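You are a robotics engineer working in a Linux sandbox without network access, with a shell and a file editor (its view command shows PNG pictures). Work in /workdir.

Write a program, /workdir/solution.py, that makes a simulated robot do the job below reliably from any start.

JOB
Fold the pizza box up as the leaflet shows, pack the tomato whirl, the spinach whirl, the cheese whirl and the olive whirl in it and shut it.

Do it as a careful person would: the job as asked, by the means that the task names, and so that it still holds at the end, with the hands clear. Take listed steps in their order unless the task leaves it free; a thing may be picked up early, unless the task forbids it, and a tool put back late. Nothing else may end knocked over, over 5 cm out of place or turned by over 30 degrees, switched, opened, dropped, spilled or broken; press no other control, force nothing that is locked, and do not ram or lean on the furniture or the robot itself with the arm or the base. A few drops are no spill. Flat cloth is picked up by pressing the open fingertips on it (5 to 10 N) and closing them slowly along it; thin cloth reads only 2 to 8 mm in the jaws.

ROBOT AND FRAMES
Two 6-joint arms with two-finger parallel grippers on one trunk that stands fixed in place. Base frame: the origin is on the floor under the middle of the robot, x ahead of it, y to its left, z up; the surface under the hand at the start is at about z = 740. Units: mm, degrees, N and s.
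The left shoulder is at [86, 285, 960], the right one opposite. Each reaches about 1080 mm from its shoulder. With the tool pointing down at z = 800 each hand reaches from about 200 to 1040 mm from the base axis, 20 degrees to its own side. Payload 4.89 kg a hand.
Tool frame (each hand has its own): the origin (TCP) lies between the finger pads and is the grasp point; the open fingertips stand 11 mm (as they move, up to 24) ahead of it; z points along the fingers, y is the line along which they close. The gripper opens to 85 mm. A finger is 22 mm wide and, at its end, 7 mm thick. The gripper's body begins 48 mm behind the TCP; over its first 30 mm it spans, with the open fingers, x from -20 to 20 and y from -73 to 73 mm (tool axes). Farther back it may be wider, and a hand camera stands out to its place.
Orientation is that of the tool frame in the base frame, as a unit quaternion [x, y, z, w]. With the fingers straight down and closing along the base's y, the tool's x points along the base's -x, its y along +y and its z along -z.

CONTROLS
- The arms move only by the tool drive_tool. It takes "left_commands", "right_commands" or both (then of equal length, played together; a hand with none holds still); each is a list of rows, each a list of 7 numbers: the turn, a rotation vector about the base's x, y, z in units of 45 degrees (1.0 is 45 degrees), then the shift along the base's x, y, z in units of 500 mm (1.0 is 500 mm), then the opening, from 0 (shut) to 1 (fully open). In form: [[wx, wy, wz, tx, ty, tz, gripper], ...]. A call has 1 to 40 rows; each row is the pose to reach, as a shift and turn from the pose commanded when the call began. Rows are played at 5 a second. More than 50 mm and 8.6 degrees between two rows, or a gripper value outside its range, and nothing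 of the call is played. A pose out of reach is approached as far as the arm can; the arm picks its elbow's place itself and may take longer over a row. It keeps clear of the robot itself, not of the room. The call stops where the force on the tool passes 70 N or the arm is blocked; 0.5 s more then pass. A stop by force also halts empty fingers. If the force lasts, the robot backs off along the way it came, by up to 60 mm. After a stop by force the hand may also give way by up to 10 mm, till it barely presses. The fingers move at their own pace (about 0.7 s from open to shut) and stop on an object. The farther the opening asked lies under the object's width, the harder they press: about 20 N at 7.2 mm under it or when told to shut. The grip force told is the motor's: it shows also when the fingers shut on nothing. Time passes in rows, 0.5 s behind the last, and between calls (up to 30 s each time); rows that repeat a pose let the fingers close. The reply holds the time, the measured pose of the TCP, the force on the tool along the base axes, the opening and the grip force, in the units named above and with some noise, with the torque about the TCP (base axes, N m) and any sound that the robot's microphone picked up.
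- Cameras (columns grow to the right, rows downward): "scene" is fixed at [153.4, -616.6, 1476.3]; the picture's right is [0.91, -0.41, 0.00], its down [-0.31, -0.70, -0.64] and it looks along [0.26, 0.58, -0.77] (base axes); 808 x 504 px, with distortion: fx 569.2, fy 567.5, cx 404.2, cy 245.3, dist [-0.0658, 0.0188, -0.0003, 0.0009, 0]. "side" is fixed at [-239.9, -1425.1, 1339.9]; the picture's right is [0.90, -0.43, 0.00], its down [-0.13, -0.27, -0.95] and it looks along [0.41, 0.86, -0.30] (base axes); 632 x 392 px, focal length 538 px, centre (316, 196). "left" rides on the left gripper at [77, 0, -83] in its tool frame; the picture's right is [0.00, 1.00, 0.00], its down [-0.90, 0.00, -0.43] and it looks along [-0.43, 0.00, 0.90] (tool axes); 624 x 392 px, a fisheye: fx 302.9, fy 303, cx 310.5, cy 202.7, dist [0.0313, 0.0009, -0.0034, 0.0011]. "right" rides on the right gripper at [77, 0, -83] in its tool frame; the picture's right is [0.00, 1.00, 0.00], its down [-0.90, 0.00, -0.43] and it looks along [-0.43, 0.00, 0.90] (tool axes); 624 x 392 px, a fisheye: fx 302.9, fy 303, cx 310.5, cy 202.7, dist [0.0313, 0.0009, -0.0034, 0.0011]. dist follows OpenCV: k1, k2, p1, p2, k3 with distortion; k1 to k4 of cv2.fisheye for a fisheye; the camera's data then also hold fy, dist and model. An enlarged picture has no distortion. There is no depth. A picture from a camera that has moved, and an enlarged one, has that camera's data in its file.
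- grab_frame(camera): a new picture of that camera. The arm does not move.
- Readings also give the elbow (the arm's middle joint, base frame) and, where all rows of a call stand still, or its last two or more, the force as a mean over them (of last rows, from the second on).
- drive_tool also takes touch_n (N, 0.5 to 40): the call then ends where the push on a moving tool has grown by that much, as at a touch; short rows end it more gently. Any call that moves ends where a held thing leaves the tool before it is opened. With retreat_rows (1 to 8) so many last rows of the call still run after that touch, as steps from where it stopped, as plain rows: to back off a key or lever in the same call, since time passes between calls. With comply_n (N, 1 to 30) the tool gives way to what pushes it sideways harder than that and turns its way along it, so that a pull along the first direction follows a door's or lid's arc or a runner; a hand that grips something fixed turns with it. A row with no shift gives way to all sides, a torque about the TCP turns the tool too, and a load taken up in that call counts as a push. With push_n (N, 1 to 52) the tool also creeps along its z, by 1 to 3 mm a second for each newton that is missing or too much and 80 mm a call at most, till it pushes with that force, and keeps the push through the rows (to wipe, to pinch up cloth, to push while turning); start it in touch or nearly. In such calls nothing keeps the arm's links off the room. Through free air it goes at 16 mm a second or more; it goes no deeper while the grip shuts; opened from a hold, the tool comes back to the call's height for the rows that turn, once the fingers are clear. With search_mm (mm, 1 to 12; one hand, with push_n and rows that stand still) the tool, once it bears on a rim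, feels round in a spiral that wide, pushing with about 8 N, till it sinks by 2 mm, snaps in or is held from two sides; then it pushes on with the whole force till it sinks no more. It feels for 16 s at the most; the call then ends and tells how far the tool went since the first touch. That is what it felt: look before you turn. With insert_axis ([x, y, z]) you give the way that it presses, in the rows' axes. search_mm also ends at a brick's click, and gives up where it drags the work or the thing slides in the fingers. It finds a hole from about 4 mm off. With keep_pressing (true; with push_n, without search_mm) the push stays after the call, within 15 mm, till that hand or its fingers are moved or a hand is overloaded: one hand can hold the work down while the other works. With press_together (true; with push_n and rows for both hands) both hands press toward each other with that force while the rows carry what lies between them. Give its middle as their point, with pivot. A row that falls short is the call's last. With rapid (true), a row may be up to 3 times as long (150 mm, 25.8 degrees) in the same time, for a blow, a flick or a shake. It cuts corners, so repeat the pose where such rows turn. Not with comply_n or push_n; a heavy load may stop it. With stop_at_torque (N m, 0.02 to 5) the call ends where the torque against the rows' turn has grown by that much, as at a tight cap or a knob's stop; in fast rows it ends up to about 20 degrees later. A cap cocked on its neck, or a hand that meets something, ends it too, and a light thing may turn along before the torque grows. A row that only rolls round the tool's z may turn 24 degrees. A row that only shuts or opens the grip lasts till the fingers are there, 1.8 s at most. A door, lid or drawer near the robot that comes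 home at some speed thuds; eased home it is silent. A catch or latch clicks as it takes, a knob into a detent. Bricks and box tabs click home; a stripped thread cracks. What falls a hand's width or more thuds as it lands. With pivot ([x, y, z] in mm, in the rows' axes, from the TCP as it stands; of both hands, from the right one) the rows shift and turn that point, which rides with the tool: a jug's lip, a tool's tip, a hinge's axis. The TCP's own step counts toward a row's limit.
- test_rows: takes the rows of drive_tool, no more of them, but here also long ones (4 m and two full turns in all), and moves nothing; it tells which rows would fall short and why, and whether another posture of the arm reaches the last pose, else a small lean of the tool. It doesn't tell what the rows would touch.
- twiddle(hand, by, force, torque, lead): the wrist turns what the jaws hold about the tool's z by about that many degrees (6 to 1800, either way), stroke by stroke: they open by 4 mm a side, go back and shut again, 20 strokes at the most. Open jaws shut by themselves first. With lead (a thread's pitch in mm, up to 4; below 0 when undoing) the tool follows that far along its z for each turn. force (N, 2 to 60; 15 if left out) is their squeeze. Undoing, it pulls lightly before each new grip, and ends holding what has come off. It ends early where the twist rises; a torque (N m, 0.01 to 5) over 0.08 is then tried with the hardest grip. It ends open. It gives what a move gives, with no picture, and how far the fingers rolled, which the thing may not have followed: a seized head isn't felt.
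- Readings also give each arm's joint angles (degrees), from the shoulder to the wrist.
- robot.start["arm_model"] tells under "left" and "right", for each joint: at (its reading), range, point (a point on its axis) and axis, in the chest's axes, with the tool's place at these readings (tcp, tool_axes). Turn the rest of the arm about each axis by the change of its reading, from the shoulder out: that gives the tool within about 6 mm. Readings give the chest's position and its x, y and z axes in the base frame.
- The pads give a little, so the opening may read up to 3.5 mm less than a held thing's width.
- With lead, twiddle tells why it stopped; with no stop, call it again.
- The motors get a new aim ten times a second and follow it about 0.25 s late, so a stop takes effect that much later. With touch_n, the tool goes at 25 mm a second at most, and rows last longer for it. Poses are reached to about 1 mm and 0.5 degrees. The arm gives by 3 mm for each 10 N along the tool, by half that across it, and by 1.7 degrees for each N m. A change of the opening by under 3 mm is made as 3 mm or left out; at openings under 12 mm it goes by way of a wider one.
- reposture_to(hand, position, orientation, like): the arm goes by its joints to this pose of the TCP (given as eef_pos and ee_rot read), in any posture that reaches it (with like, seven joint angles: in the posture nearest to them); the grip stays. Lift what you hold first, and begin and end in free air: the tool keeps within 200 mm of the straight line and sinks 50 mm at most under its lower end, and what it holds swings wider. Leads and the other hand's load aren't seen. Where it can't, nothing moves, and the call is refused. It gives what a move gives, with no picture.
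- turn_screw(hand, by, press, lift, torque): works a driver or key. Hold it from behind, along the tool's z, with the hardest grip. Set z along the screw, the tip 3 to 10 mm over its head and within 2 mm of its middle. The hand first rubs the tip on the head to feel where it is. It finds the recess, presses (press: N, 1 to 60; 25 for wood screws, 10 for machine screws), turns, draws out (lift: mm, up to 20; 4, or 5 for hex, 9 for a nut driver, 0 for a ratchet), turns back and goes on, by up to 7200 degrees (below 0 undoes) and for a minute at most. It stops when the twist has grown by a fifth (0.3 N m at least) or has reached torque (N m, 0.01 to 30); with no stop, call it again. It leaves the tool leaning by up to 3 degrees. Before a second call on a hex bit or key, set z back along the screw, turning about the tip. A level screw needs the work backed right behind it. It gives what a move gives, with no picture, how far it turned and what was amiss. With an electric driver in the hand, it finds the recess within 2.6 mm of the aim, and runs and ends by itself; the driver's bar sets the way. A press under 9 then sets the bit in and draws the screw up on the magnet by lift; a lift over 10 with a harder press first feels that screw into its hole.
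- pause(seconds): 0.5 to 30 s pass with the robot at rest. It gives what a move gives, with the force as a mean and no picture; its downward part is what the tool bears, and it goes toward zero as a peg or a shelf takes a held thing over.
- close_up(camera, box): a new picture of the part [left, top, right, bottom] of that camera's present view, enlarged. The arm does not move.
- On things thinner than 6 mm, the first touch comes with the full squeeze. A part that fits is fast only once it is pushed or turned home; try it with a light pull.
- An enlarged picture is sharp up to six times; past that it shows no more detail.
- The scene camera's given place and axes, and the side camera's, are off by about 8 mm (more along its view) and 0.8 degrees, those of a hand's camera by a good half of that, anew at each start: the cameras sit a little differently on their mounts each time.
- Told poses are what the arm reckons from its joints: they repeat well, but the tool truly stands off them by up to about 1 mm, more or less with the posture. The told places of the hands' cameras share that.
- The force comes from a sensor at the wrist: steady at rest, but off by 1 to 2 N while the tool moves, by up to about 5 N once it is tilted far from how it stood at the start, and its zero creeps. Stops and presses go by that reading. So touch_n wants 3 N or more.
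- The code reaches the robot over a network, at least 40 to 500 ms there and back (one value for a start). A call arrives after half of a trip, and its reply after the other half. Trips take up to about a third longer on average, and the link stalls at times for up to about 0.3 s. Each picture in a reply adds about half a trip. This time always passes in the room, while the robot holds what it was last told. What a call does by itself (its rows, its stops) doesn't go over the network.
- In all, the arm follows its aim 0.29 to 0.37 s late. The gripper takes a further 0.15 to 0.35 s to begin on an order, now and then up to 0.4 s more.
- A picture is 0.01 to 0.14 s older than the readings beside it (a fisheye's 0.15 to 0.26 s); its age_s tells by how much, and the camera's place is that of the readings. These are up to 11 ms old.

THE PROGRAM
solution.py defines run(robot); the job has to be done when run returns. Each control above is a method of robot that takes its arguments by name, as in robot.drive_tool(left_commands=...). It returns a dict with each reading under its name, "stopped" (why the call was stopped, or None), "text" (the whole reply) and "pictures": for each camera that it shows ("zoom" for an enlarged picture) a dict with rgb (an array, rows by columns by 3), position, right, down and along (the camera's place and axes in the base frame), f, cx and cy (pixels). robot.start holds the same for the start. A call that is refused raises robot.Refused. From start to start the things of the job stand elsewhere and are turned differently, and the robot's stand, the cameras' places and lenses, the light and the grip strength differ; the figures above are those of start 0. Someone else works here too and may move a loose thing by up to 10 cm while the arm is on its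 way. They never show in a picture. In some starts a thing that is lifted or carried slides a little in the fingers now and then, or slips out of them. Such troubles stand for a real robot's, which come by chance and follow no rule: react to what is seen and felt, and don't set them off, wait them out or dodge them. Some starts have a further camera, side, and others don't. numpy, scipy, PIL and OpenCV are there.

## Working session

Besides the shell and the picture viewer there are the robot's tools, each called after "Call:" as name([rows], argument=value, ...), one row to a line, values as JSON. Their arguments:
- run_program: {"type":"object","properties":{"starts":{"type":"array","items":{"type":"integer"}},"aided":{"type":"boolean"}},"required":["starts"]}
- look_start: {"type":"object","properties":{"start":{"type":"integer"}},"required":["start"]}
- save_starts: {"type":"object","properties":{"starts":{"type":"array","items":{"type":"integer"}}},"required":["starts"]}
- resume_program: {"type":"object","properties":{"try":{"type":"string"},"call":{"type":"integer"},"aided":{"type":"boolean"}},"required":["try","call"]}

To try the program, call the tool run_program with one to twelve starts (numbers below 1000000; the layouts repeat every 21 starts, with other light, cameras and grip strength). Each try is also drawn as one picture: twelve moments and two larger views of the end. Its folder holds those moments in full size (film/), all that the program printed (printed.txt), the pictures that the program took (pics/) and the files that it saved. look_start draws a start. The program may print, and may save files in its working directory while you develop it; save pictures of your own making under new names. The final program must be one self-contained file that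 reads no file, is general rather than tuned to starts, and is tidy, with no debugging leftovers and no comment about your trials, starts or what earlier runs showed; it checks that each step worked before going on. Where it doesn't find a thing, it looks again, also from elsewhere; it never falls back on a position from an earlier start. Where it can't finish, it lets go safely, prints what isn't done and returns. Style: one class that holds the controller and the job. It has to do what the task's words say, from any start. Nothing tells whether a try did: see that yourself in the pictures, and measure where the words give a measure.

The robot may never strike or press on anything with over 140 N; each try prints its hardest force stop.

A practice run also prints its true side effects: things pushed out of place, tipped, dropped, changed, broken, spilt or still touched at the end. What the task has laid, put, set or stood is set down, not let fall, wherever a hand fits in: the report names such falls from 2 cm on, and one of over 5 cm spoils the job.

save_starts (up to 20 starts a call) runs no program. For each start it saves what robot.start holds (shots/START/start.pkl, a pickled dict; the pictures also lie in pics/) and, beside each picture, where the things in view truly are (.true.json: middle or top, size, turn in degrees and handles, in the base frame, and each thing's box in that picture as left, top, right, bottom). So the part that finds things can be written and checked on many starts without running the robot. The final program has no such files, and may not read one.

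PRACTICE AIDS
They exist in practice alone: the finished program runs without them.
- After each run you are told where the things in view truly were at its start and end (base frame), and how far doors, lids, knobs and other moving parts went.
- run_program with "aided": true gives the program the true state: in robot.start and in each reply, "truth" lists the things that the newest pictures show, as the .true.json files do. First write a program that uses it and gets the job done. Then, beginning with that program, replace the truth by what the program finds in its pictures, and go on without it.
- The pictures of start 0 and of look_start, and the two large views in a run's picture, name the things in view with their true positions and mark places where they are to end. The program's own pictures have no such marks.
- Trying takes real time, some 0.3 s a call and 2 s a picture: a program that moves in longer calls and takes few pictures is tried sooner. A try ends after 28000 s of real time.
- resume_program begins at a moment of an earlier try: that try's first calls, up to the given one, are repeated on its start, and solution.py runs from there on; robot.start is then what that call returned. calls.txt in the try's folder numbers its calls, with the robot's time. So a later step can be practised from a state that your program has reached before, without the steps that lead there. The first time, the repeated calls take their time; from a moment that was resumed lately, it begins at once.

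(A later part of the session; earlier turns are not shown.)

```bash
cd /workdir && grep -E '^ T|TROUBLE' runs/071_start630/log.txt | head -80; cat dev/k16.py
```

```text
 T base card 0.1 F3.4 | in 4.8 z 3.2 N 3.0 Fz 4.7[ 0.1 -0.6  0. ]
 T steps card 0.2 F2.5 | in 1.5 z 0.6 N -0.1 Fz 0.4[0.1 0.1 0. ] | in 1.7 z 1.6 N 1.1 Fz 2.3[0.1 0.1 0.1] | in 1.1 z 2.6 N 1.8 Fz 5.9[0.1 0.1 0.1] | in 1.8 z 2.6 N 3.3 Fz 5.7[-0.   0.2  0.2] | in 4.4 z 3.3 N 2.5 Fz 3.9[ 0.  -0.5  0. ]
 T base card 0.1 F2.6 | in 4.9 z 3.4 N 3.6 Fz 5.8[ 0.1 -0.4  0.1]
 T far feel card 0.4 F2.3 | in 4.5 z 3.0 N 3.2 Fz 5.5[ 0.2 -0.4  0.2]
 T base card 0.1 F3.4 | in 4.4 z 3.1 N 3.6 Fz 5.4[ 0.2 -0.2  0.2]
 T high card 0.1 F3.1 | in 5.7 z 2.6 N 1.0 Fz 1.8[ 0.  -0.5 -0.3]
 T base card 0.1 F3.1 | in 4.6 z 3.2 N 3.5 Fz 5.3[-0.1 -0.4 -0.1]
 T slow card -0.0 F3.9 | in 5.2 z 3.3 N 3.3 Fz 5.8[ 0.1 -0.2 -0.1]
 T base card 0.2 F2.2 | in 4.7 z 3.1 N 3.3 Fz 5.1[ 0.1 -0.2 -0.1]
 T yaw4 card 0.4 F4.2 | in 5.0 z 3.0 N 3.1 Fz 5.7[ 0.  -0.3 -0.1]
 T base card 0.3 F4.5 | in 6.1 z 3.3 N 2.0 Fz 4.1[ 0.1 -0.4  0.2]
 T lean6 card 0.1 F2.3 | in 2.2 z 2.3 N 10.0 Fz 3.8[0.2 0.4 0.1]
 T base card 0.2 F3.3 | in 5.1 z 3.2 N 3.6 Fz 5.5[0.2 0.  0.2]
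 T tilt-4 card -0.2 F2.7 | in 5.1 z 3.2 N 3.5 Fz 5.6[ 0.2 -0.3  0.1]
 T base card 0.3 F2.2 | in 5.5 z 3.2 N 3.0 Fz 4.2[ 0.  -0.3  0.1]
 T shift card 0.2 F2.9 | in 5.0 z 3.3 N 2.3 Fz 3.8[ 0.1 -0.2  0.2]
 T base card -0.0 F3.9 | in 5.5 z 3.4 N 3.5 Fz 5.4[ 0.1 -0.2  0.2]
def meet_trial(job, label, name, edge, hand, lean=0, yaw=0, tilt=0, dz=0, steps=False, out0=-12, squeeze=8, shift=0, slow=1):
    panel = PANELS[name]
    axes = turn(np.cross(Z, panel.outward), tilt) @ turn(Z, yaw) @ tool(90 * END[hand], 0, lean * END[hand])
    at = leading(axes, -panel.outward - Z)
    low = FINGER_CORNERS[:4] @ axes.T; base = at @ axes.T
    fix = (base[2] - low[:, 2].min()) * Z + panel.outward * ((base - low) @ panel.outward).max()

    def push(angle=0, out=0, squeeze=0, bend=0, step=40):
        point, turned = on_panel(name, edge + shift * Y + out * panel.outward + (dz - TIP_SINK) * Z, {name: angle})
        return Way(point + fix, axes, at, force=turned @ (squeeze * panel.outward), step=step / slow)
    beside = raised(push(out=8), .8, 8 / slow)
    meet = [raised(beside, 12), beside, raised(push(out=2), .6, 4 / slow), push(step=2)]
    on_card = raised(push(out=out0), CARD + TIP_SINK - dz, 3)._replace(force=5 * Z)
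    feel = Move(**{hand: [raised(on_card, 15), raised(on_card, 8), on_card]}, feels=True)
    back = Move(**{hand: [raised(push(0, 8), 1), raised(push(0, 8), 15)]})
    sq = lambda n: push(squeeze=n, step=2.5)
    M = lambda *w, **k: Move(**{hand: list(w)}, **k)
    moves = [M(raised(on_card, 10), *meet[:2]), M(meet[2]), M(meet[3]), *(M(sq(n)) for n in (3, squeeze))] if steps else [M(raised(on_card, 10), *meet, sq(squeeze))]
    job.rec = []
    try:
        job.play(feel, *moves, back)
    except Trouble as t:
        print(' TROUBLE', t)
    r = job.rec
    print(' T', label, 'card %.1f F%.1f' % (r[0][0][2], r[0][1][2]), *('| in %.1f z %.1f N %.1f Fz %.1f' % (q[0] @ -panel.outward, q[0][2], q[1] @ panel.outward, q[1][2]) + str(q[3]) for q in r[1:-1]))


_go = Dev.go
def go(self, move):
    _go(self, move)
    axes, origin = self.box_frame()
    for hand in moving(move):
        way = getattr(move, hand)[-1]; p, R = self.pose(hand)
        self.rec.append(((p + R @ way.at - way.point) @ axes, self.force(hand) @ axes, self.true_state(self.truth), turn_between(way.axes, R) @ axes))
Dev.go, Dev.verbose, Dev.rec = go, False, []


def go_on(job):
    name, hand = 'near side', 'right'
    step = job.steps[name]
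    job.approach(step.planner(job.state, hand=hand, lean=0, swing=0).moves[0])
    T = partial(meet_trial, job, name=name, edge=-SIDE_EDGE * X, hand=hand)
    T('base'); T('steps', steps=True); T('base'); T('far feel', out0=-62); T('base'); T('high', dz=.8); T('base')
    T('slow', slow=3); T('base'); T('yaw4', yaw=4); T('base'); T('lean6', lean=6); T('base'); T('tilt-4', tilt=-4); T('base'); T('shift', shift=8); T('base')
```

```bash
cd /workdir && cat src/a_head.py src/b_class.py
```

```text
"""Folds the pizza box as its leaflet shows, packs the four whirls and shuts the lid.

Lengths are in mm, angles in degrees, forces in N. The box frame has its origin on the table under the
middle of the box's floor: Y runs to the front wall, X to the side far from the robot, Z up.

The blank is found by fitting a model of its panels to the card's outline in the hand cameras. For each fold one
hand holds the card down while the other bends a panel past its angle, as card springs back; the model is then
fitted again, and a fold that has not taken is repeated.
"""
from collections import namedtuple
from contextlib import contextmanager, suppress
from functools import partial
from itertools import cycle, product

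import cv2
import numpy as np
from numpy.lib.stride_tricks import sliding_window_view
from scipy.ndimage import map_coordinates
from scipy.optimize import linear_sum_assignment
from scipy.spatial.transform import Rotation


def vec(*values):
    return np.array(values, float)


def sin(angle):
    return np.sin(np.radians(angle))


def cos(angle):
    return np.cos(np.radians(angle))


def length(v):
    return np.linalg.norm(v, axis=-1)


def unit(v):
    return v / (length(v)[..., None] + 1e-9)


def dot(a, b):
    return np.sum(a * b, axis=-1)


def turn(axis, angle=1):
    return cv2.Rodrigues(np.radians(angle) * axis)[0]


def turn_between(start, end):
    return np.degrees(Rotation.from_matrix(end @ start.T).as_rotvec())


def mirrored(half):
    return half + [(-x, y) for x, y in reversed(half)]


def padded(items, count):
    return items + items[-1:] * (count - len(items))


def shortfall(room, wanted):
    return np.maximum(0, wanted - room) ** 2 / wanted


X, Y, Z = np.eye(3)
TABLE = 740.0

# The card: its thickness, the torque at which a crease yields, and the logarithm of its red over its blue.
CARD, CREASE_TORQUE, CARD_TINT = 3.0, 255., 0.42

# The blank, lying flat: how far its creases and edges are from the middle of the floor, and each panel's parent,
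# its direction from its crease, that crease's distance and its outline.
SIDE, FRONT, BACK, EAR, WING, LID, FLAP = 81.5, 86.5, 86.5, 83.2, 77.2, 134.4, 297.7
SIDE_EDGE, WING_EDGE, FLAP_EDGE = 129.8, 116.7, 337
Panel = namedtuple('Panel', 'parent outward crease outline')
PANELS = {
    'floor': Panel(None, Y, -BACK, mirrored([(SIDE, FRONT), (SIDE, -BACK)])),
    'front wall': Panel('floor', Y, FRONT, mirrored([(81, FRONT), (81, 134.5)])),
    'wall top': Panel('front wall', Y, 134.5, mirrored([(79, 134.5), (79, 141.4)])),
    'inner wall': Panel('wall top', Y, 141.4, mirrored([(78.5, 141.4), (76, 186), (60, 186), (58, 189), (30, 189),
                                                        (28, 186)])),
    'back wall': Panel('floor', -Y, BACK, mirrored([(81, -BACK), (81, -LID)])),
    'lid': Panel('back wall', -Y, LID, mirrored([(WING, -LID), (WING, -FLAP)])),
    'flap': Panel('lid', -Y, FLAP, mirrored([(71.5, -FLAP), (60, -FLAP_EDGE)])),
}
FLANKS = {'far': 1, 'near': -1}
PANELS.update({
    f'{flank} {name}': Panel(parent, outward, crease, [(sign * x, y) for x, y in outline])
    for flank, sign in FLANKS.items() for name, parent, outward, crease, outline in (
        ('side', 'floor', sign * X, SIDE, [(SIDE, EAR), (SIDE_EDGE, EAR), (SIDE_EDGE, -EAR), (SIDE, -EAR)]),
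        ('front ear', f'{flank} side', Y, EAR, [(85, EAR), (85, 141.6), (118, 141.6), (127.6, 121), (127.6, EAR)]),
        ('back ear', f'{flank} side', -Y, EAR, [(85, -EAR), (85, -138.3), (118, -138.3), (127.6, -118),
                                                (127.6, -EAR)]),
        ('wing', 'lid', sign * X, WING, [(WING, -141), (92.5, -148), (109.5, -170), (WING_EDGE, -185),
                                         (WING_EDGE, -275), (WING, -290.5)]))})
FLAT = dict.fromkeys(PANELS, 0.)
PLACE = ('x', 'y', 'yaw')

# The whirls, in packing order, with the hue of each (the logarithms of red over green and of green over blue);
# their places in the box, the heights of their middles, and the opening that holds one without a dent.
HUES = {'tomato': vec(.43, .49), 'spinach': vec(.19, .56), 'cheese': vec(.25, .71), 'olive': vec(.27, .45)}
SPOTS = np.array([(33, -35, 0), (-33, -35, 0), (33, 31, 0), (-33, 31, 0)], float)
ON_BOARD, IN_BOX = 21.5, 14.5
SOFT_GRIP = 48

# The arms and their grippers; gripper points are in tool axes, from the TCP, and balls are (x, y, z, radius).
HANDS = ('left', 'right')
OTHER = {'left': 'right', 'right': 'left'}
END = {'left': 1, 'right': -1}
ARM_BASE = {hand: vec(60, 420 * END[hand], 960) for hand in HANDS}
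UPPER_ARM, FOREARM, WRIST_OFFSET, WRIST_LINK, TOOL_LENGTH = 425, 392, 134, 100, 242
JOINT_GIVE = vec(.22, .41, .1, 2.2, 2., 8.) * 1e-6
TIP = 23.9 * Z
HEEL, TOE = TIP + 11 * X, TIP - 11 * X
FINGER_CORNERS = np.array([TIP + (a * x, b * y, -back)
                           for x, y, back in ((11, 5.5, 0), (11, 5.5, 24), (7, 12, 7), (7, 12, 24))
                           for a in (1, -1) for b in (1, -1)])
FINGER_BALLS = np.array([(0, 3, 12, 12), (0, 4, -4, 13), (0, 9, -20, 15), (0, 18, -36, 16)], float)
HAND_BALLS = np.array([(0, 42, -62, 21), (0, -42, -62, 21), (0, 0, -62, 28), (80, 0, -95, 28), (45, 0, -112, 20)]
                      + [(0, 0, z, 42) for z in (-105, -145, -185, -225, -262)], float)
PARKED = {hand: vec(420, 330 * END[hand], TABLE + 270) for hand in HANDS}
WORKSPACE_MIDDLE = vec(650, -100, 0)

# The force that a hand feels while it holds the blank down, and how far under the card a fingertip aims at an edge.
HOLDING_FORCE = 44 * Z
TIP_SINK = 0.25

Posture = namedtuple('Posture', 'slack housing pivots hinges')
View = namedtuple('View', 'camera data rgb tint card seen')

# A way point: the tool's point `at` goes to `point`, where the tool is to feel `force`, by `step` mm a row.
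Way = namedtuple('Way', 'point axes at grip force step', defaults=(TIP, 0., 0 * Z, 40.))
# A move: way points for each hand that moves, a pause after them, whether they end by feeling for a surface,
# by how much the force at their end may differ from the expected one, and the push on the way that stops them.
Move = namedtuple('Move', 'left right pause feels leeway touch', defaults=((), (), 0, False, 30, None))
# A plan: the hand that holds the blank down and where, and the moves.
Plan = namedtuple('Plan', 'holder hold moves')
# A step: what makes its plan, the choices for that (the better first), the angles that it leaves, the limits within
# which they must lie, the sound that it must make, and the angles that it leaves if it is broken off.
Step = namedtuple('Step', 'name planner choices leaves limits sound halfway', defaults=({}, {}, '', None))


class Trouble(Exception):
    """A step did not go as planned."""


class Slip(Trouble):
    """The fingers have lost touch with what they held."""


def tool(azimuth, lean_x=0, lean_y=0):
    """Tool axes: pointing down, the camera toward the azimuth, the wrist leaning toward X and toward Y."""
    return turn(Y, lean_x) @ turn(X, -lean_y) @ turn(Z, azimuth - 180) @ np.diag([-1., 1, -1])


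def leading(axes, direction):
    """The corner or edge of the shut fingers' tip that lies farthest in a direction."""
    ahead = FINGER_CORNERS[:4] @ axes.T @ direction
    return FINGER_CORNERS[:4][ahead > ahead.max() - .3].mean(0)


def panel_frame(name, angles):
    """The turn and shift that take a panel from the flat blank to its place in the box frame."""
    if name is None:
        return np.eye(3), 0 * Z
    panel = PANELS[name]
    axes, shift = panel_frame(panel.parent, angles)
    crease = panel.outward * panel.crease + CARD / 2 * Z
    fold = turn(np.cross(panel.outward, Z), angles.get(name, 0))
    return axes @ fold, shift + axes @ (crease - fold @ crease)


def on_panel(name, point, angles):
    """Where a point of the flat blank goes with its panel, and how the panel is turned."""
    axes, shift = panel_frame(name, angles)
    return axes @ point + shift, axes


def moving(move):
    """The way points of each hand that has any in a move."""
    return {hand: getattr(move, hand) for hand in HANDS if getattr(move, hand)}


def raised(way, height, step=40.):
    return way._replace(point=way.point + height * Z, force=0 * Z, step=step)


class PizzaBoxPacker:
    """Drives the two arms, keeps track of the box and the whirls, and does the job."""

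    def __init__(self, robot):
        self.robot = robot
        self.reading, self.heard = robot.start, ''
        self.first_pose = {hand: self.pose(hand) for hand in HANDS}
        self.aimed = dict(self.first_pose)
        self.stands = {hand: Way(*self.pose(hand), 0 * Z, min(85., self.reading[hand + '_opening'])) for hand in HANDS}
        self.adrift = set()
        self.holder = self.hold = None
        self.state = dict.fromkeys(['x', 'y', 'yaw', 'blur', *PANELS, *product((*HANDS, 'scene'), range(6))], 0.)
        self.white = {}
        self.rim, self.rim_panel = self.sample_rims()
        self.whirls = {}
        self.views = []
        self.table_edge = None
        self.wall = self.wall_limit(0)

    # ---------------------------------------------------------------- the arms

    def call(self, control, **arguments):
        try:
            reply = getattr(self.robot, control)(**arguments)
        except self.robot.Refused as refusal:
            raise Trouble(f'refused: {refusal}') from refusal
        self.heard += ''.join(line for line in reply['text'].splitlines() if line.startswith('heard'))
        if 'left_eef_pos' in reply:
            self.reading = reply
        return reply

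    def pose(self, hand):
        return vec(*self.reading[hand + '_eef_pos']), Rotation.from_quat(self.reading[hand + '_ee_rot']).as_matrix()

    def force(self, hand):
        return vec(*self.reading[hand + '_wrist_force'])

    def holds_whirl(self, hand):
        return self.reading[hand + '_grip_force'] > .4 and 35 < self.reading[hand + '_opening'] < 57

    @staticmethod
    def posture(hand, tcp, axes):
        """The elbow-up posture for tool poses: how far it is from the arm's limits, and where its joints lie."""
        base, side, along = ARM_BASE[hand], END[hand], axes[..., 2]
        wrist = tcp - TOOL_LENGTH * along
        dx, dy = wrist[..., 0] - base[0], wrist[..., 1] - base[1]
        heading = np.arctan2(dy, dx) + side * np.arcsin(np.minimum(1, WRIST_OFFSET / np.hypot(dx, dy)))
        ahead = np.stack([np.cos(heading), np.sin(heading), 0 * heading], -1)
        across = np.cross(Z, ahead)
        link = unit(np.cross(along, across))
        knuckle = wrist - WRIST_LINK * link
        out, up = dot(knuckle - base, ahead), knuckle[..., 2] - base[2]
        span = np.hypot(out, up)
        roll = np.degrees(np.arccos(np.clip(-dot(axes[..., 0], link), -1, 1)))
        slack = np.minimum(np.minimum(UPPER_ARM + FOREARM - 10 - span, out - 148), 3 * (165 - roll))
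        bend = np.clip((UPPER_ARM ** 2 + span ** 2 - FOREARM ** 2) / (2 * UPPER_ARM * span), -1, 1)
        lift = (np.arctan2(up, out) + np.arccos(bend))[..., None]
        elbow = base + UPPER_ARM * (np.cos(lift) * ahead + np.sin(lift) * Z)
        return Posture(slack, knuckle + 147 * side * across, (base, base, elbow, knuckle, knuckle, wrist),
                       (Z, across, across, across, link, along))

    def balls(self, hand, tcp, axes, opening):
        """Balls that cover the arm and, last, its gripper: their centres for each pose, and their radii."""
        _, housing, (base, _, elbow, knuckle, _, wrist), (_, across, _, _, link, _) = self.posture(hand, tcp, axes)
        inward = -END[hand] * across
        limbs = ((base + 138 * inward, elbow + 138 * inward, 72, 6),
                 (elbow + 7 * inward, knuckle - 127 * inward, 42, 9),
                 (housing, knuckle, 42, 4),
                 (knuckle - 10 * link, wrist, 42, 3))
        arm = [(a + (b - a) * t, radius) for a, b, radius, count in limbs for t in np.linspace(0, 1, count)]
        finger = FINGER_BALLS + vec(0, opening * .56, -opening ** 2 / 560, 0)
        gripper = [(tcp + axes @ ball[:3], ball[3]) for ball in (*HAND_BALLS, *finger, *finger * vec(1, -1, 1, 1))]
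        centres, radii = zip(*arm, *gripper)
        return np.stack(centres, -2), np.array(radii)

    def aim(self, hand, way):
        """The pose to command so that the arm, giving under the way point's force, stands at the way point."""
        tcp, along, force = way.point - way.axes @ way.at, way.axes[:, 2], way.force
        moment = np.cross(way.axes @ way.at, force)
        _, _, pivots, hinges = self.posture(hand, tcp, way.axes)
        levers = np.array([(*np.cross(hinge, tcp - pivot), *hinge) for pivot, hinge in zip(pivots, hinges)])
        give = (JOINT_GIVE * (levers @ (*force, *moment))) @ levers
        give += (*(.185 * force + .115 * along * (along @ force)), *(1.84e-5 * moment))
        return tcp - give[:3], turn(-np.degrees(give[3:])) @ way.axes

    def rows(self, move):
        """Cuts a move into rows: for each hand that moves, the position, axes and opening to command."""
        ways = moving(move)
        last, rows = self.aimed, {hand: [] for hand in ways}
        for index in range(max(map(len, ways.values()))):
            way = {hand: ways[hand][min(index, len(ways[hand]) - 1)] for hand in ways}
            goal = {hand: self.aim(hand, way[hand]) for hand in ways}
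            shift = {hand: goal[hand][0] - last[hand][0] for hand in ways}
            swivel = {hand: turn_between(last[hand][1], goal[hand][1]) for hand in ways}
            count = max(np.ceil(max(length(shift[hand]) / way[hand].step, length(swivel[hand]) / 8, 1))
                        for hand in ways)
            for hand in ways:
                tcp, axes = last[hand]
                rows[hand] += [(tcp + t * shift[hand], turn(t * swivel[hand]) @ axes, way[hand].grip)
                               for t in np.arange(1, count + 1) / count]
            last = goal
        return rows

    def drive(self, rows, touch):
        """Plays the rows of one call, and takes note of where the hands then stand."""
        def command(hand, tcp, axes, grip):
            start, start_axes = self.aimed[hand]
            return np.hstack([turn_between(start_axes, axes) / 45, (tcp - start) / 500, grip / 85]).tolist()

        commands = {hand + '_commands': [command(hand, *row) for row in rows[hand]] for hand in rows}
        reply = self.call('drive_tool', **commands, **({'touch_n': touch} if touch else {}))
        short = [hand for hand in rows if reply['stopped'] or f'{hand} hand out of reach' in reply['text']]
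        for hand in rows:
            tcp, axes, grip = rows[hand][-1]
            self.aimed[hand] = self.pose(hand) if hand in short else (tcp, axes)
            self.stands[hand] = Way(*self.pose(hand), 0 * Z, grip)
        if short:
            self.holder = self.hold = None
            self.adrift.update(rows)
            why = reply['stopped'] or f'the {short[0]} arm fell short'
            raise Slip(why) if 'left the tool' in why else Trouble(why)

    def go(self, move):
        """Plays a move given in the base frame. A hand that holds the blank bears against the other's push."""
        if self.holder and getattr(move, self.holder):
            self.holder = self.hold = None
        if self.holder:
            bearing = [self.stands[self.holder]._replace(force=HOLDING_FORCE - .9 * way.force * (X + Y))
                       for way in getattr(move, OTHER[self.holder])]
            move = move._replace(**{self.holder: bearing})
        rows = self.rows(move)
        for first in range(0, len(next(iter(rows.values()))), 40):
            self.drive({hand: rows[hand][first:first + 40] for hand in rows}, move.touch)
        self.stands.update({hand: getattr(move, hand)[-1] for hand in rows})
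        for hand in rows:
            if length(self.force(hand) - self.stands[hand].force) > (30 if hand == self.holder else move.leeway):
                if hand == self.holder:
                    self.holder = self.hold = None
                raise Trouble(f'the {hand} hand does not feel what it should')
        if move.pause:
            self.call('pause', seconds=move.pause)

    def place(self):
        return vec(*(self.state[name] for name in PLACE))

    def box_frame(self, place=None):
        x, y, yaw = self.place() if place is None else place
        return turn(Z, yaw), vec(x, y, TABLE)

    def in_base(self, way, place=None):
        axes, origin = self.box_frame(place)
        return way._replace(point=origin + axes @ way.point, axes=axes @ way.axes, force=axes @ way.force)

    def play(self, *moves):
        """Plays moves given in the box frame. Once a hand has felt a surface, its moves go by where that truly is."""
        found = dict.fromkeys(HANDS, 0 * Z)
        for move in moves:
            ways = {hand: [way._replace(point=way.point + found[hand]) for way in map(self.in_base, track)]
                    for hand, track in moving(move).items()}
            self.go(move._replace(**ways))
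            for hand in ways if move.feels else ():
                (tcp, axes), way = self.pose(hand), ways[hand][-1]
                found[hand] = found[hand] + unit(way.force) * dot(unit(way.force), tcp + axes @ way.at - way.point)
```

```bash
cd /workdir && cat src/e_steps.py
```

```text
    # ---------------------------------------------------------------- the plans for the folds

    @staticmethod
    def hold_at(hand, x, y, swing):
        """The pose in which a hand holds the blank down, leaning to its own end and swung toward the robot."""
        axes = turn(Z, END[hand] * swing) @ tool(90 * END[hand], 0, 20 * END[hand])
        return Way(vec(x, y, 2.2), axes, HEEL, force=HOLDING_FORCE, step=8)

    @staticmethod
    def take_edge(hand, push, squeeze):
        """Moves that feel how high the card lies and then, just clear of the table, feel for its edge."""
        beside = raised(push(out=8), .8, 8)
        meet = [raised(beside, 12), beside, raised(push(out=2), .6, 4), push(step=2), push(squeeze=squeeze, step=2.5)]
        leeway = 4.5 + squeeze / 3
        if beside.point[2] >= 2:
            return [Move(**{hand: [raised(beside, 100), *meet]}, feels=True, leeway=leeway)]
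        on_card = raised(push(out=-62), CARD + TIP_SINK, 3)._replace(force=5 * Z)
        return [Move(**{hand: [raised(on_card, 100), raised(on_card, 8), on_card]}, feels=True),
                Move(**{hand: [raised(on_card, 10), *meet]}, feels=True, leeway=leeway)]

    def plan_fold(self, name, edges, top, angles, hand, lean, swing):
        """Lifts a panel by friction on its edge, then bends it over far enough to stay up once it has sprung back.

        For each hand, edges tells the point that it pushes and where along the blank the other hand holds.
        """
        panel, holder, (edge, held_at) = PANELS[name], OTHER[hand], edges[hand]
        axes = tool(180, -lean) if panel.outward[1] else tool(90 * END[hand], 0, lean * END[hand])
        at = leading(axes, -panel.outward - Z)
        bending = CREASE_TORQUE / (edge @ panel.outward - panel.crease)
        start, rest = angles[name] - 4 if angles[name] > 9 else 0, .6 * top - 2

        def push(angle=start, out=0, squeeze=0, bend=0, step=40):
            point, turned = on_panel(name, edge + out * panel.outward - TIP_SINK * Z, {name: angle})
            return Way(point, axes, at, force=turned @ (squeeze * panel.outward - bend * bending * Z), step=step)

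        lift = [push(angle, 0, 18 - angle / 25, min(1, (angle - start) / 22)) for angle in np.arange(start + 5, 81, 5)]
        over = [push(angle, -6.5, bend=.75) for angle in np.arange(top, 85, -7)[::-1]]
        back = [push(angle, -6.5) for angle in (*np.linspace(top, rest + 8, 5), rest + 4, rest, rest - 4)]
        away = push(rest - 20, 5)
        return Plan(holder, self.hold_at(holder, 0, held_at, swing), [
            *self.take_edge(hand, push, 18),
            Move(**{hand: lift + over}, pause=6),
            Move(**{hand: [*back, away, raised(away, 80)]})])

    def plan_ear(self, flank, hand, top, angles, lean, swing):
        """Sweeps an ear round its upright crease into the box."""
        name, holder = f"{flank} {'front' if hand == 'left' else 'back'} ear", OTHER[hand]
        axes = tool(90 * END[hand], -lean)

        def push(angle):
            height = np.interp(angle, (60, 100), (18, 2))
            point, turned = on_panel(name, vec(FLANKS[flank] * (SIDE + height), END[hand] * (EAR + 38), 0),
                                     {**angles, name: angle})
            inward = turned @ Z
            return Way(point - inward * ((FINGER_CORNERS - TIP) @ axes.T @ inward).max(), axes)

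        return Plan(holder, self.hold_at(holder, 0, 62 * END[holder], swing), [
            Move(**{hand: [raised(push(-25), 80), *map(push, [-25, -12, *np.linspace(0, top, 11)])]}, pause=5),
            Move(**{hand: [*map(push, np.linspace(top, 62, 6)), raised(push(62), 90)]})])

    def plan_wall(self, name, angles, flank, lean, swing, *, hand, width, radius, top, dwell, squeeze, held_at):
        """Raises the front or the back wall by friction on a side edge of what hangs on it, and eases it back."""
        holder, end, outward = OTHER[hand], END[hand], FLANKS[flank] * X
        axes = tool(180, 0, end * lean)
        at = leading(axes, -outward - Z)
        start = min(angles[name] - 3, top - 8) if angles[name] > 8 else 0
        edge = width * outward + (FRONT + radius) * end * Y - TIP_SINK * Z

        def push(angle=start, out=0, squeeze=0, bend=0, step=40):
            point, turned = on_panel(name, edge + out * outward, {name: angle})
            force = turned @ (squeeze * outward - bend * CREASE_TORQUE / radius * Z)
            return Way(point, axes, at, force=force, step=step)

        yielding = radius ** 2 / 48000
        up = [push(angle, -yielding * np.sqrt(angle - start), squeeze, min(1, (angle - start) / 25))
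              for angle in np.arange(top, start, -4)[::-1]]
        depth = yielding * np.sqrt(top - start)
        up += [push(top, -depth - .35 * row, squeeze, 1) for row in range(dwell)]
        down = [push(top * (1 - .4 * t), -depth - .35 * dwell, squeeze, .87 * (1 - t)) for t in np.arange(1, 7) / 6]
        away = push(.6 * top, 10)
        return Plan(holder, self.hold_at(holder, 0, held_at, swing), [
            *self.take_edge(hand, push, squeeze),
            Move(**{hand: up}, leeway=12),
            Move(**{hand: [*down, away, raised(away, 80)]})])

    def plan_roll(self, angles, flank, swing):
        """Bends the inner wall over the ears, pinches it home with its tabs lifted clear, and presses them in."""
        side = FLANKS[flank]
        over, inside = tool(90, 11 * side), tool(-90, -13 * side, -22)
        sole = leading(over, -Y - Z) + 8 * X

        def bend(y, z, force=0 * Z, step=40):
            return Way(vec(43 * side, y, z), over, sole, force=force, step=step)

        def arc(angle):
            return 93 - 54.5 * sin(angle), 49 + 54.5 * cos(angle) + 1.5 * sin(angle)

        def back_up(y, z, force=0 * Z, tilt=35, step=40):
            return Way(vec(-43 * side, y, z), tool(90, 0, tilt), force=force, step=step)

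        def inner(y, z, force=0 * Z, step=40):
            return Way(vec(-43 * side, y, z), inside, TOE, force=force, step=step)

        def tuck(push, lift, radius, *folds):
            folded = dict(zip(('front wall', 'wall top', 'inner wall'), folds))
            point, turned = on_panel('inner wall', (PANELS['inner wall'].crease + radius) * Y, folded)
            return inner(*point[1:], turned @ (lift * Y - push * Z), 6)

        def pinch(*stages, leeway):
            pushes = [tuck(*stage) for stage in stages]
            backing = [back_up(88 + 48 * cos(wall), 50.5, (6 + lift / 2) * Z - push.force[1] * (Y + .7 * Z))
                       for (_, lift, _, wall, _, _), push in zip(stages, pushes)]
            return Move(left=backing, right=pushes, leeway=leeway)

        def stand_up(angle, rise=0):
            point, turned = on_panel('front wall', vec(-43 * side, FRONT + 38 + rise, 0), {'front wall': angle})
            return Way(point, tool(90, 0, 35), TOE, force=-4 * (angle > angles['front wall']) * turned @ Z, step=8)

        bent = min(85, angles['wall top'] + angles['inner wall'])
        hold = self.hold_at('right', 0, -62, swing)
        take_over, keep_down = [raised(hold, 68), inner(0, 105)], inner(55, 61, 4 * Z, 6)
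        if bent < 25:
            y, z = arc(35)
            bending = [
                Move(left=[bend(182, 120), bend(182, 48), bend(y + 33, z - 2, step=15), bend(y + 4, z, 3 * (Y + Z), 8),
                           bend(y - 11, z, 3 * Y + 5 * Z, 6),
                           *(bend(*arc(angle), vec(0, -2, 4.5 / sin(angle)), 6) for angle in range(35, 86, 10))]),
                Move(right=[*take_over, inner(55, 80), keep_down], leeway=15),
                Move(left=[bend(40, 72), bend(100, 78), back_up(106, 72), back_up(99, 57),
                           back_up(95, 52, 2 * Y + 3 * Z, step=4)])]
        else:
            beside = stand_up(30)._replace(point=vec(-43 * side, 160, 22), step=40)
            bending = [
                Move(left=[raised(beside, 100), beside, *map(stand_up, range(32, 89, 8)), stand_up(90, 18),
                           back_up(90, 50.5, 4 * Y + 16 * Z, 28, 3)]),
                Move(right=[*take_over, inner(arc(bent)[0] + 10, 105),
                            *(inner(*arc(angle) + vec(10, 10), step=8) for angle in (bent, 85)), keep_down], leeway=15)]
        return Plan('right', hold, [
            *bending,
            pinch((6, 0, 33, 84, 76, 38), (7, 0, 36, 85, 76, 52), (8, 0, 39, 88, 76, 66), leeway=18),
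            pinch((11, 4, 38, 89, 74, 81), (15, 7, 33, 90, 68, 99), (22, 10, 28, 90, 66, 114), leeway=25),
            pinch((0, 0, 26, 90, 68, 100), (0, 0, 37, 90, 68, 101), (12, 0, 37, 90, 68, 108),
                  (20, 5, 34, 90, 66, 114), (24, 9, 30, 90, 66, 114), leeway=25),
            Move(left=[back_up(88, 50.5, vec(0, 22, force), tilt, 2) for tilt, force in ((22, 28), (12, 36))],
                 right=[tuck(24, lift, 30, 90, top, 180 - top) for lift, top in ((5, 72), (0, 82))]),
            Move(left=[back_up(88, 50.5, 32 * Z, 12)],
                 right=[tuck(0, 0, 30, 90, 90, 90), inner(50, 24, step=10), inner(20, 40)]),
            Move(left=[back_up(88, 51, 36 * Z, 0)]),
            Move(left=[back_up(88, 70, tilt=0), back_up(120, 150, tilt=0)], right=[inner(20, 60), inner(-60, 150)])])

    def plan_lid_back(self, angles, flank, lean, swing):
        """Stands the back wall and the lid up with a finger that slants in under a wing."""
        outward = FLANKS[flank] * X
        axes = tool(180, 30 * FLANKS[flank], -lean)
        start = max(min(10.5, angles['back wall']), angles['back wall'] - 12)
        under = min(20, (175 * sin(start) - 13) / cos(30))

        def lift(angle, out=0, step=40):
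            point, _ = on_panel('back wall', (WING_EDGE + out) * outward - (BACK + 175) * Y, {'back wall': angle})
            return Way(point, axes, leading(axes, Y - outward) - under * Z, step=step)

        beside = lift(start, 22, 8)
        return Plan('left', self.hold_at('left', 0, -62, swing), [
            Move(right=[raised(beside, 80), raised(beside, 10), beside, lift(start, 0, 6),
                        *map(lift, np.linspace(start, 97, 20))], pause=1.5, leeway=12),
            Move(right=[*map(lift, np.linspace(97, 36, 12)), lift(36, 22), raised(lift(36, 22), 80)])])

    def plan_lid_down(self, angles, lean, swing):
        """Lays the lid back on the table, where its wings and its flap can be creased."""
        axes = tool(-90, -lean)

        def press(angle, force=0, step=20):
            point, _ = on_panel('lid', vec(0, -LID - 100, CARD), {'back wall': angle})
            return Way(point, axes, leading(axes, -Y - Z), force=force * Z, step=step)

        start = angles['back wall'] + angles['lid'] + 8
        return Plan('left', self.hold_at('left', 0, -62, swing), [
            Move(right=[raised(press(start), 70), *map(press, np.linspace(start, 6, 8)), press(0, 20, 6)], pause=6),
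            Move(right=[press(5), press(10), press(15), press(25), raised(press(25), 80)])])

    def plan_lid_up(self, angles, flank, swing):
        """Takes the lid by a wing, stands the back wall up and sets the lid's crease a little."""
        side, name = FLANKS[flank], flank + ' wing'

        def pinch(back, lid, wing=75, grip=0, out=0):
            folded, tilt = {'back wall': back, 'lid': lid, name: wing}, back + lid
            point, _ = on_panel(name, vec(side * (WING + 22 + out), -LID - 70, CARD / 2), folded)
            along_wing = turn(X, -tilt) @ turn(Y, side * (90 - wing)) @ turn(X, tilt)
            axes = along_wing @ tool(-90, 0, np.interp(tilt, (0, 90), (-15, 35)))
            return Way(point, axes, 14 * Z, grip, step=40 if out else 15)

        start, rest = (angles['back wall'], angles['lid']), (42, 12, 60)
        hold = self.hold_at('left', -25 * side, 50, 0)._replace(axes=turn(Z, swing) @ tool(90, -10 * side, 25))
        return Plan('left', hold, [
            Move(right=[*(pinch(*start, angles[name] + 12, 38, out) for out in (80, 30, 11)), pinch(*start, 68, 38)]),
            Move(right=[pinch(*start, 68, grip) for grip in (20, 0, 0, 0, 0)]),
            Move(right=[pinch(back, 0) for back in np.linspace(start[0], 90, 9)], pause=5),
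            Move(right=[pinch(88, 10), pinch(75, 22), pinch(60, 28), pinch(*rest[:2]), pinch(*rest)]),
            Move(right=[*(pinch(*rest, grip) for grip in (20, 45, 45, 45)),
                        pinch(*rest, 45, 45), pinch(*rest, 45, 80)])])

    def plan_tuck(self, angles, far, lean):
        """Both hands squeeze the wings in, equally far from their creases, and carry them in between the sides."""
        def squeeze(back, lid, x, force=0, step=15):
            ways = {}
            for hand in HANDS:
                sign = 1 if hand == far else -1
                depth = CARD / 2 + 14 + 5.5 * abs(sin(back + lid - lean * END[hand]))
                point, _ = on_panel('lid', vec(sign * x, -LID - 125, depth), {'back wall': back, 'lid': lid})
                axes = tool(180, sign * (15 - (x - 75) / 4.6), lean * END[hand])
                ways[hand] = Way(point, axes, TIP + 11 * sign * X, force=sign * force * X, step=step)
            return ways

        def both(*poses, touch=None):
            return Move(**{hand: [pose[hand] for pose in poses] for hand in HANDS}, touch=touch)

        def above(pose):
            return {hand: raised(way, 70) for hand, way in pose.items()}

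        start = vec(angles['back wall'], angles['lid'])
        return Plan(None, None, [
            both(above(squeeze(*start, 118)), squeeze(*start, 118, step=30)),
            both(squeeze(*start, 102, step=8), squeeze(*start, 75, 6, 4)),
            both(*(squeeze(*folds, 75, 6, 8) for folds in np.linspace(start, (88, 42), 9)[1:]), touch=18),
            both(*(squeeze(88, lid, 75, 6, 6) for lid in (50, 57, 64, 70)), touch=18),
            both(squeeze(88, 70, 95, step=5), above(squeeze(88, 70, 110)))])

    def plan_shut(self, angles, lean):
        """One hand is a shoehorn for the flap on the front wall while the other presses the lid down."""
        def horn(y, z, force=0, step=40):
            return Way(vec(0, y, z), tool(90, -lean, 20), TOE, force=force * Z, step=step)

        def press(lid, force=0):
            point, _ = on_panel('lid', vec(0, -LID - 100, 0), {'back wall': 90, 'lid': lid})
            return Way(point + 11 * abs(sin(72 - lid)) * Z, tool(-90, 0, -18), force=force * Z, step=8)

        start = min(angles['lid'], 70) - 10
        return Plan(None, None, [
            Move(left=[horn(130, 170), horn(110, 75), horn(75, 62), horn(75, 55.7, 10, 3)],
                 right=[raised(press(start), 60), raised(press(start), 60), raised(press(start), 10)]),
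            Move(right=[press(lid, 3) for lid in (*np.linspace(start, 75, 5), 79, 82)], touch=20),
            Move(left=[horn(75, 57, step=3), horn(95, 60, step=8), horn(130, 130)]),
            Move(right=[press(86, 5), press(90, 5), press(91, 12)], pause=6, touch=30),
            Move(right=[raised(press(90), 10, 8), raised(press(90), 100)])])

    def plan_drag(self, angles, across, left_swing, right_swing):
        """Both hands press on the blank, far apart, so that it slides with them."""
        presses = {'left': self.hold_at('left', -30, 110, left_swing),
                   'right': self.hold_at('right', across, -250, right_swing)}
        return Plan(None, None, [Move(**{
            hand: [raised(way, 45), raised(way, 12), raised(way, .6, 4)._replace(force=15 * Z)]
            for hand, way in presses.items()})])

    def plan_whirl(self, name, angles, hand, azimuth, lean, turned):
        """Takes a whirl between the fingers, softly, and brings it over a free corner of the box."""
        source = self.in_box_frame(self.whirls[name]) + (23 + 11 * sin(lean)) * Z
        gaps = length(SPOTS[:, None] - self.other_whirls(name)).min(1)
        spot = SPOTS[np.argmax(np.minimum(gaps, 55))]

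        def pick(back, grip, step=40):
            axes = turn(Z, azimuth) @ tool(0, lean)
            return Way(source - back * axes[:, 2], axes, 10 * Z, grip, step=step)

        held = pick(0, SOFT_GRIP)
        diagonal = turn(Z, 180 - END[hand] * turned) @ tool(0, max(0, lean - 20))
        return Plan(None, None, [
            Move(**{hand: [pick(90, 72)]}),
            Move(**{hand: [pick(45, 72)]}),
            Move(**{hand: [pick(0, 72, 5)]}, touch=5),
            Move(**{hand: [held] * 6}),
            Move(**{hand: [raised(held, 12, 6), raised(held, 56, 30)]}),
            Move(**{hand: [held._replace(point=spot + 78 * Z, axes=diagonal, step=30)]})])

    # ---------------------------------------------------------------- the leaflet's steps

    def folding_steps(self):
        """The steps up to the open box: sides, ears, front wall, inner wall, back wall, wings and flap."""
        stances = dict(lean=(0, 15, 30), swing=(0, 30, 60))
        flanks, swings, steps = ('near', 'far'), stances['swing'], []
        for flank, sign in FLANKS.items():
            name, edges = f'{flank} side', {hand: (sign * SIDE_EDGE * X, -62 * END[hand]) for hand in HANDS}
            steps.append(Step(name, partial(self.plan_fold, name, edges, 151), dict(hand=HANDS[::sign], **stances),
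                              {name: 86, f'{flank} front ear': -13, f'{flank} back ear': -13}, {name: (76, 100)}))
        for (end, hand, top, rest), flank in product((('back', 'right', 152, 91), ('front', 'left', 138, 82)), FLANKS):
            name = f'{flank} {end} ear'
            steps.append(Step(name, partial(self.plan_ear, flank, hand, top), dict(lean=(0, 10, 20), swing=swings),
                              {name: rest}, {name: (60, 120)}))
        front = dict(hand='left', width=77, radius=85, top=92, dwell=0, squeeze=11, held_at=36)
        back = dict(hand='right', width=WING_EDGE, radius=175, top=50, dwell=10, squeeze=9, held_at=-62)
        steps += [
            Step('front wall', partial(self.plan_wall, 'front wall', **front), dict(flank=flanks, **stances),
                 {'front wall': 50}, {'front wall': (35, 95)}),
            Step('inner wall', self.plan_roll, dict(flank=flanks[::-1], swing=swings),
                 {'front wall': 90, 'wall top': 90, 'inner wall': 90, 'far side': 89, 'near side': 89},
                 {'front wall': (82, 98)}, 'click', {'front wall': 45, 'wall top': 55, 'inner wall': 30}),
            Step('back wall raised', partial(self.plan_wall, 'back wall', **back), dict(flank=flanks, **stances),
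                 {'back wall': 15}, {'back wall': (8.5, 95)}),
            Step('back wall up', self.plan_lid_back, dict(flank=flanks, lean=(0, 15), swing=swings),
                 {'back wall': 32}, {'back wall': (22, 95)}),
            Step('lid laid back', self.plan_lid_down, stances,
                 {'back wall': 6, 'far wing': 0, 'near wing': 0}, {'back wall': (-5, 18)})]
        for flank, sign in FLANKS.items():
            name, x = f'{flank} wing', sign * WING_EDGE
            edges = {'right': (vec(x, -238, 0), -170), 'left': (vec(x, -205, 0), -272)}
            steps.append(Step(name, partial(self.plan_fold, name, edges, 100), dict(hand=HANDS[::-1], **stances),
                              {name: 56}, {name: (38, 75)}))
        return steps + [
            Step('flap', partial(self.plan_fold, 'flap', {'right': (-FLAP_EDGE * Y, -170)}, 153),
                 dict(hand=['right'], **stances), {'flap': 88}, {'flap': (78, 105)}),
            Step('lid', self.plan_lid_up, dict(flank=flanks, swing=swings),
                 {'back wall': 40, 'lid': 10}, {'back wall': (28, 90)})]

    def closing_steps(self):
        """The steps that shut the box, with the wings and the flap inside."""
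        return [
            Step('wings in', self.plan_tuck, dict(far=HANDS[::-1], lean=(24, 35, 46)),
                 {'back wall': 90, 'lid': 57, 'far wing': 87, 'near wing': 87},
                 {'back wall': (80, 100), 'lid': (45, 80)}),
            Step('lid shut', self.plan_shut, dict(lean=(0, 10, 20)), {'lid': 91}, {'lid': (84, 130)})]
```

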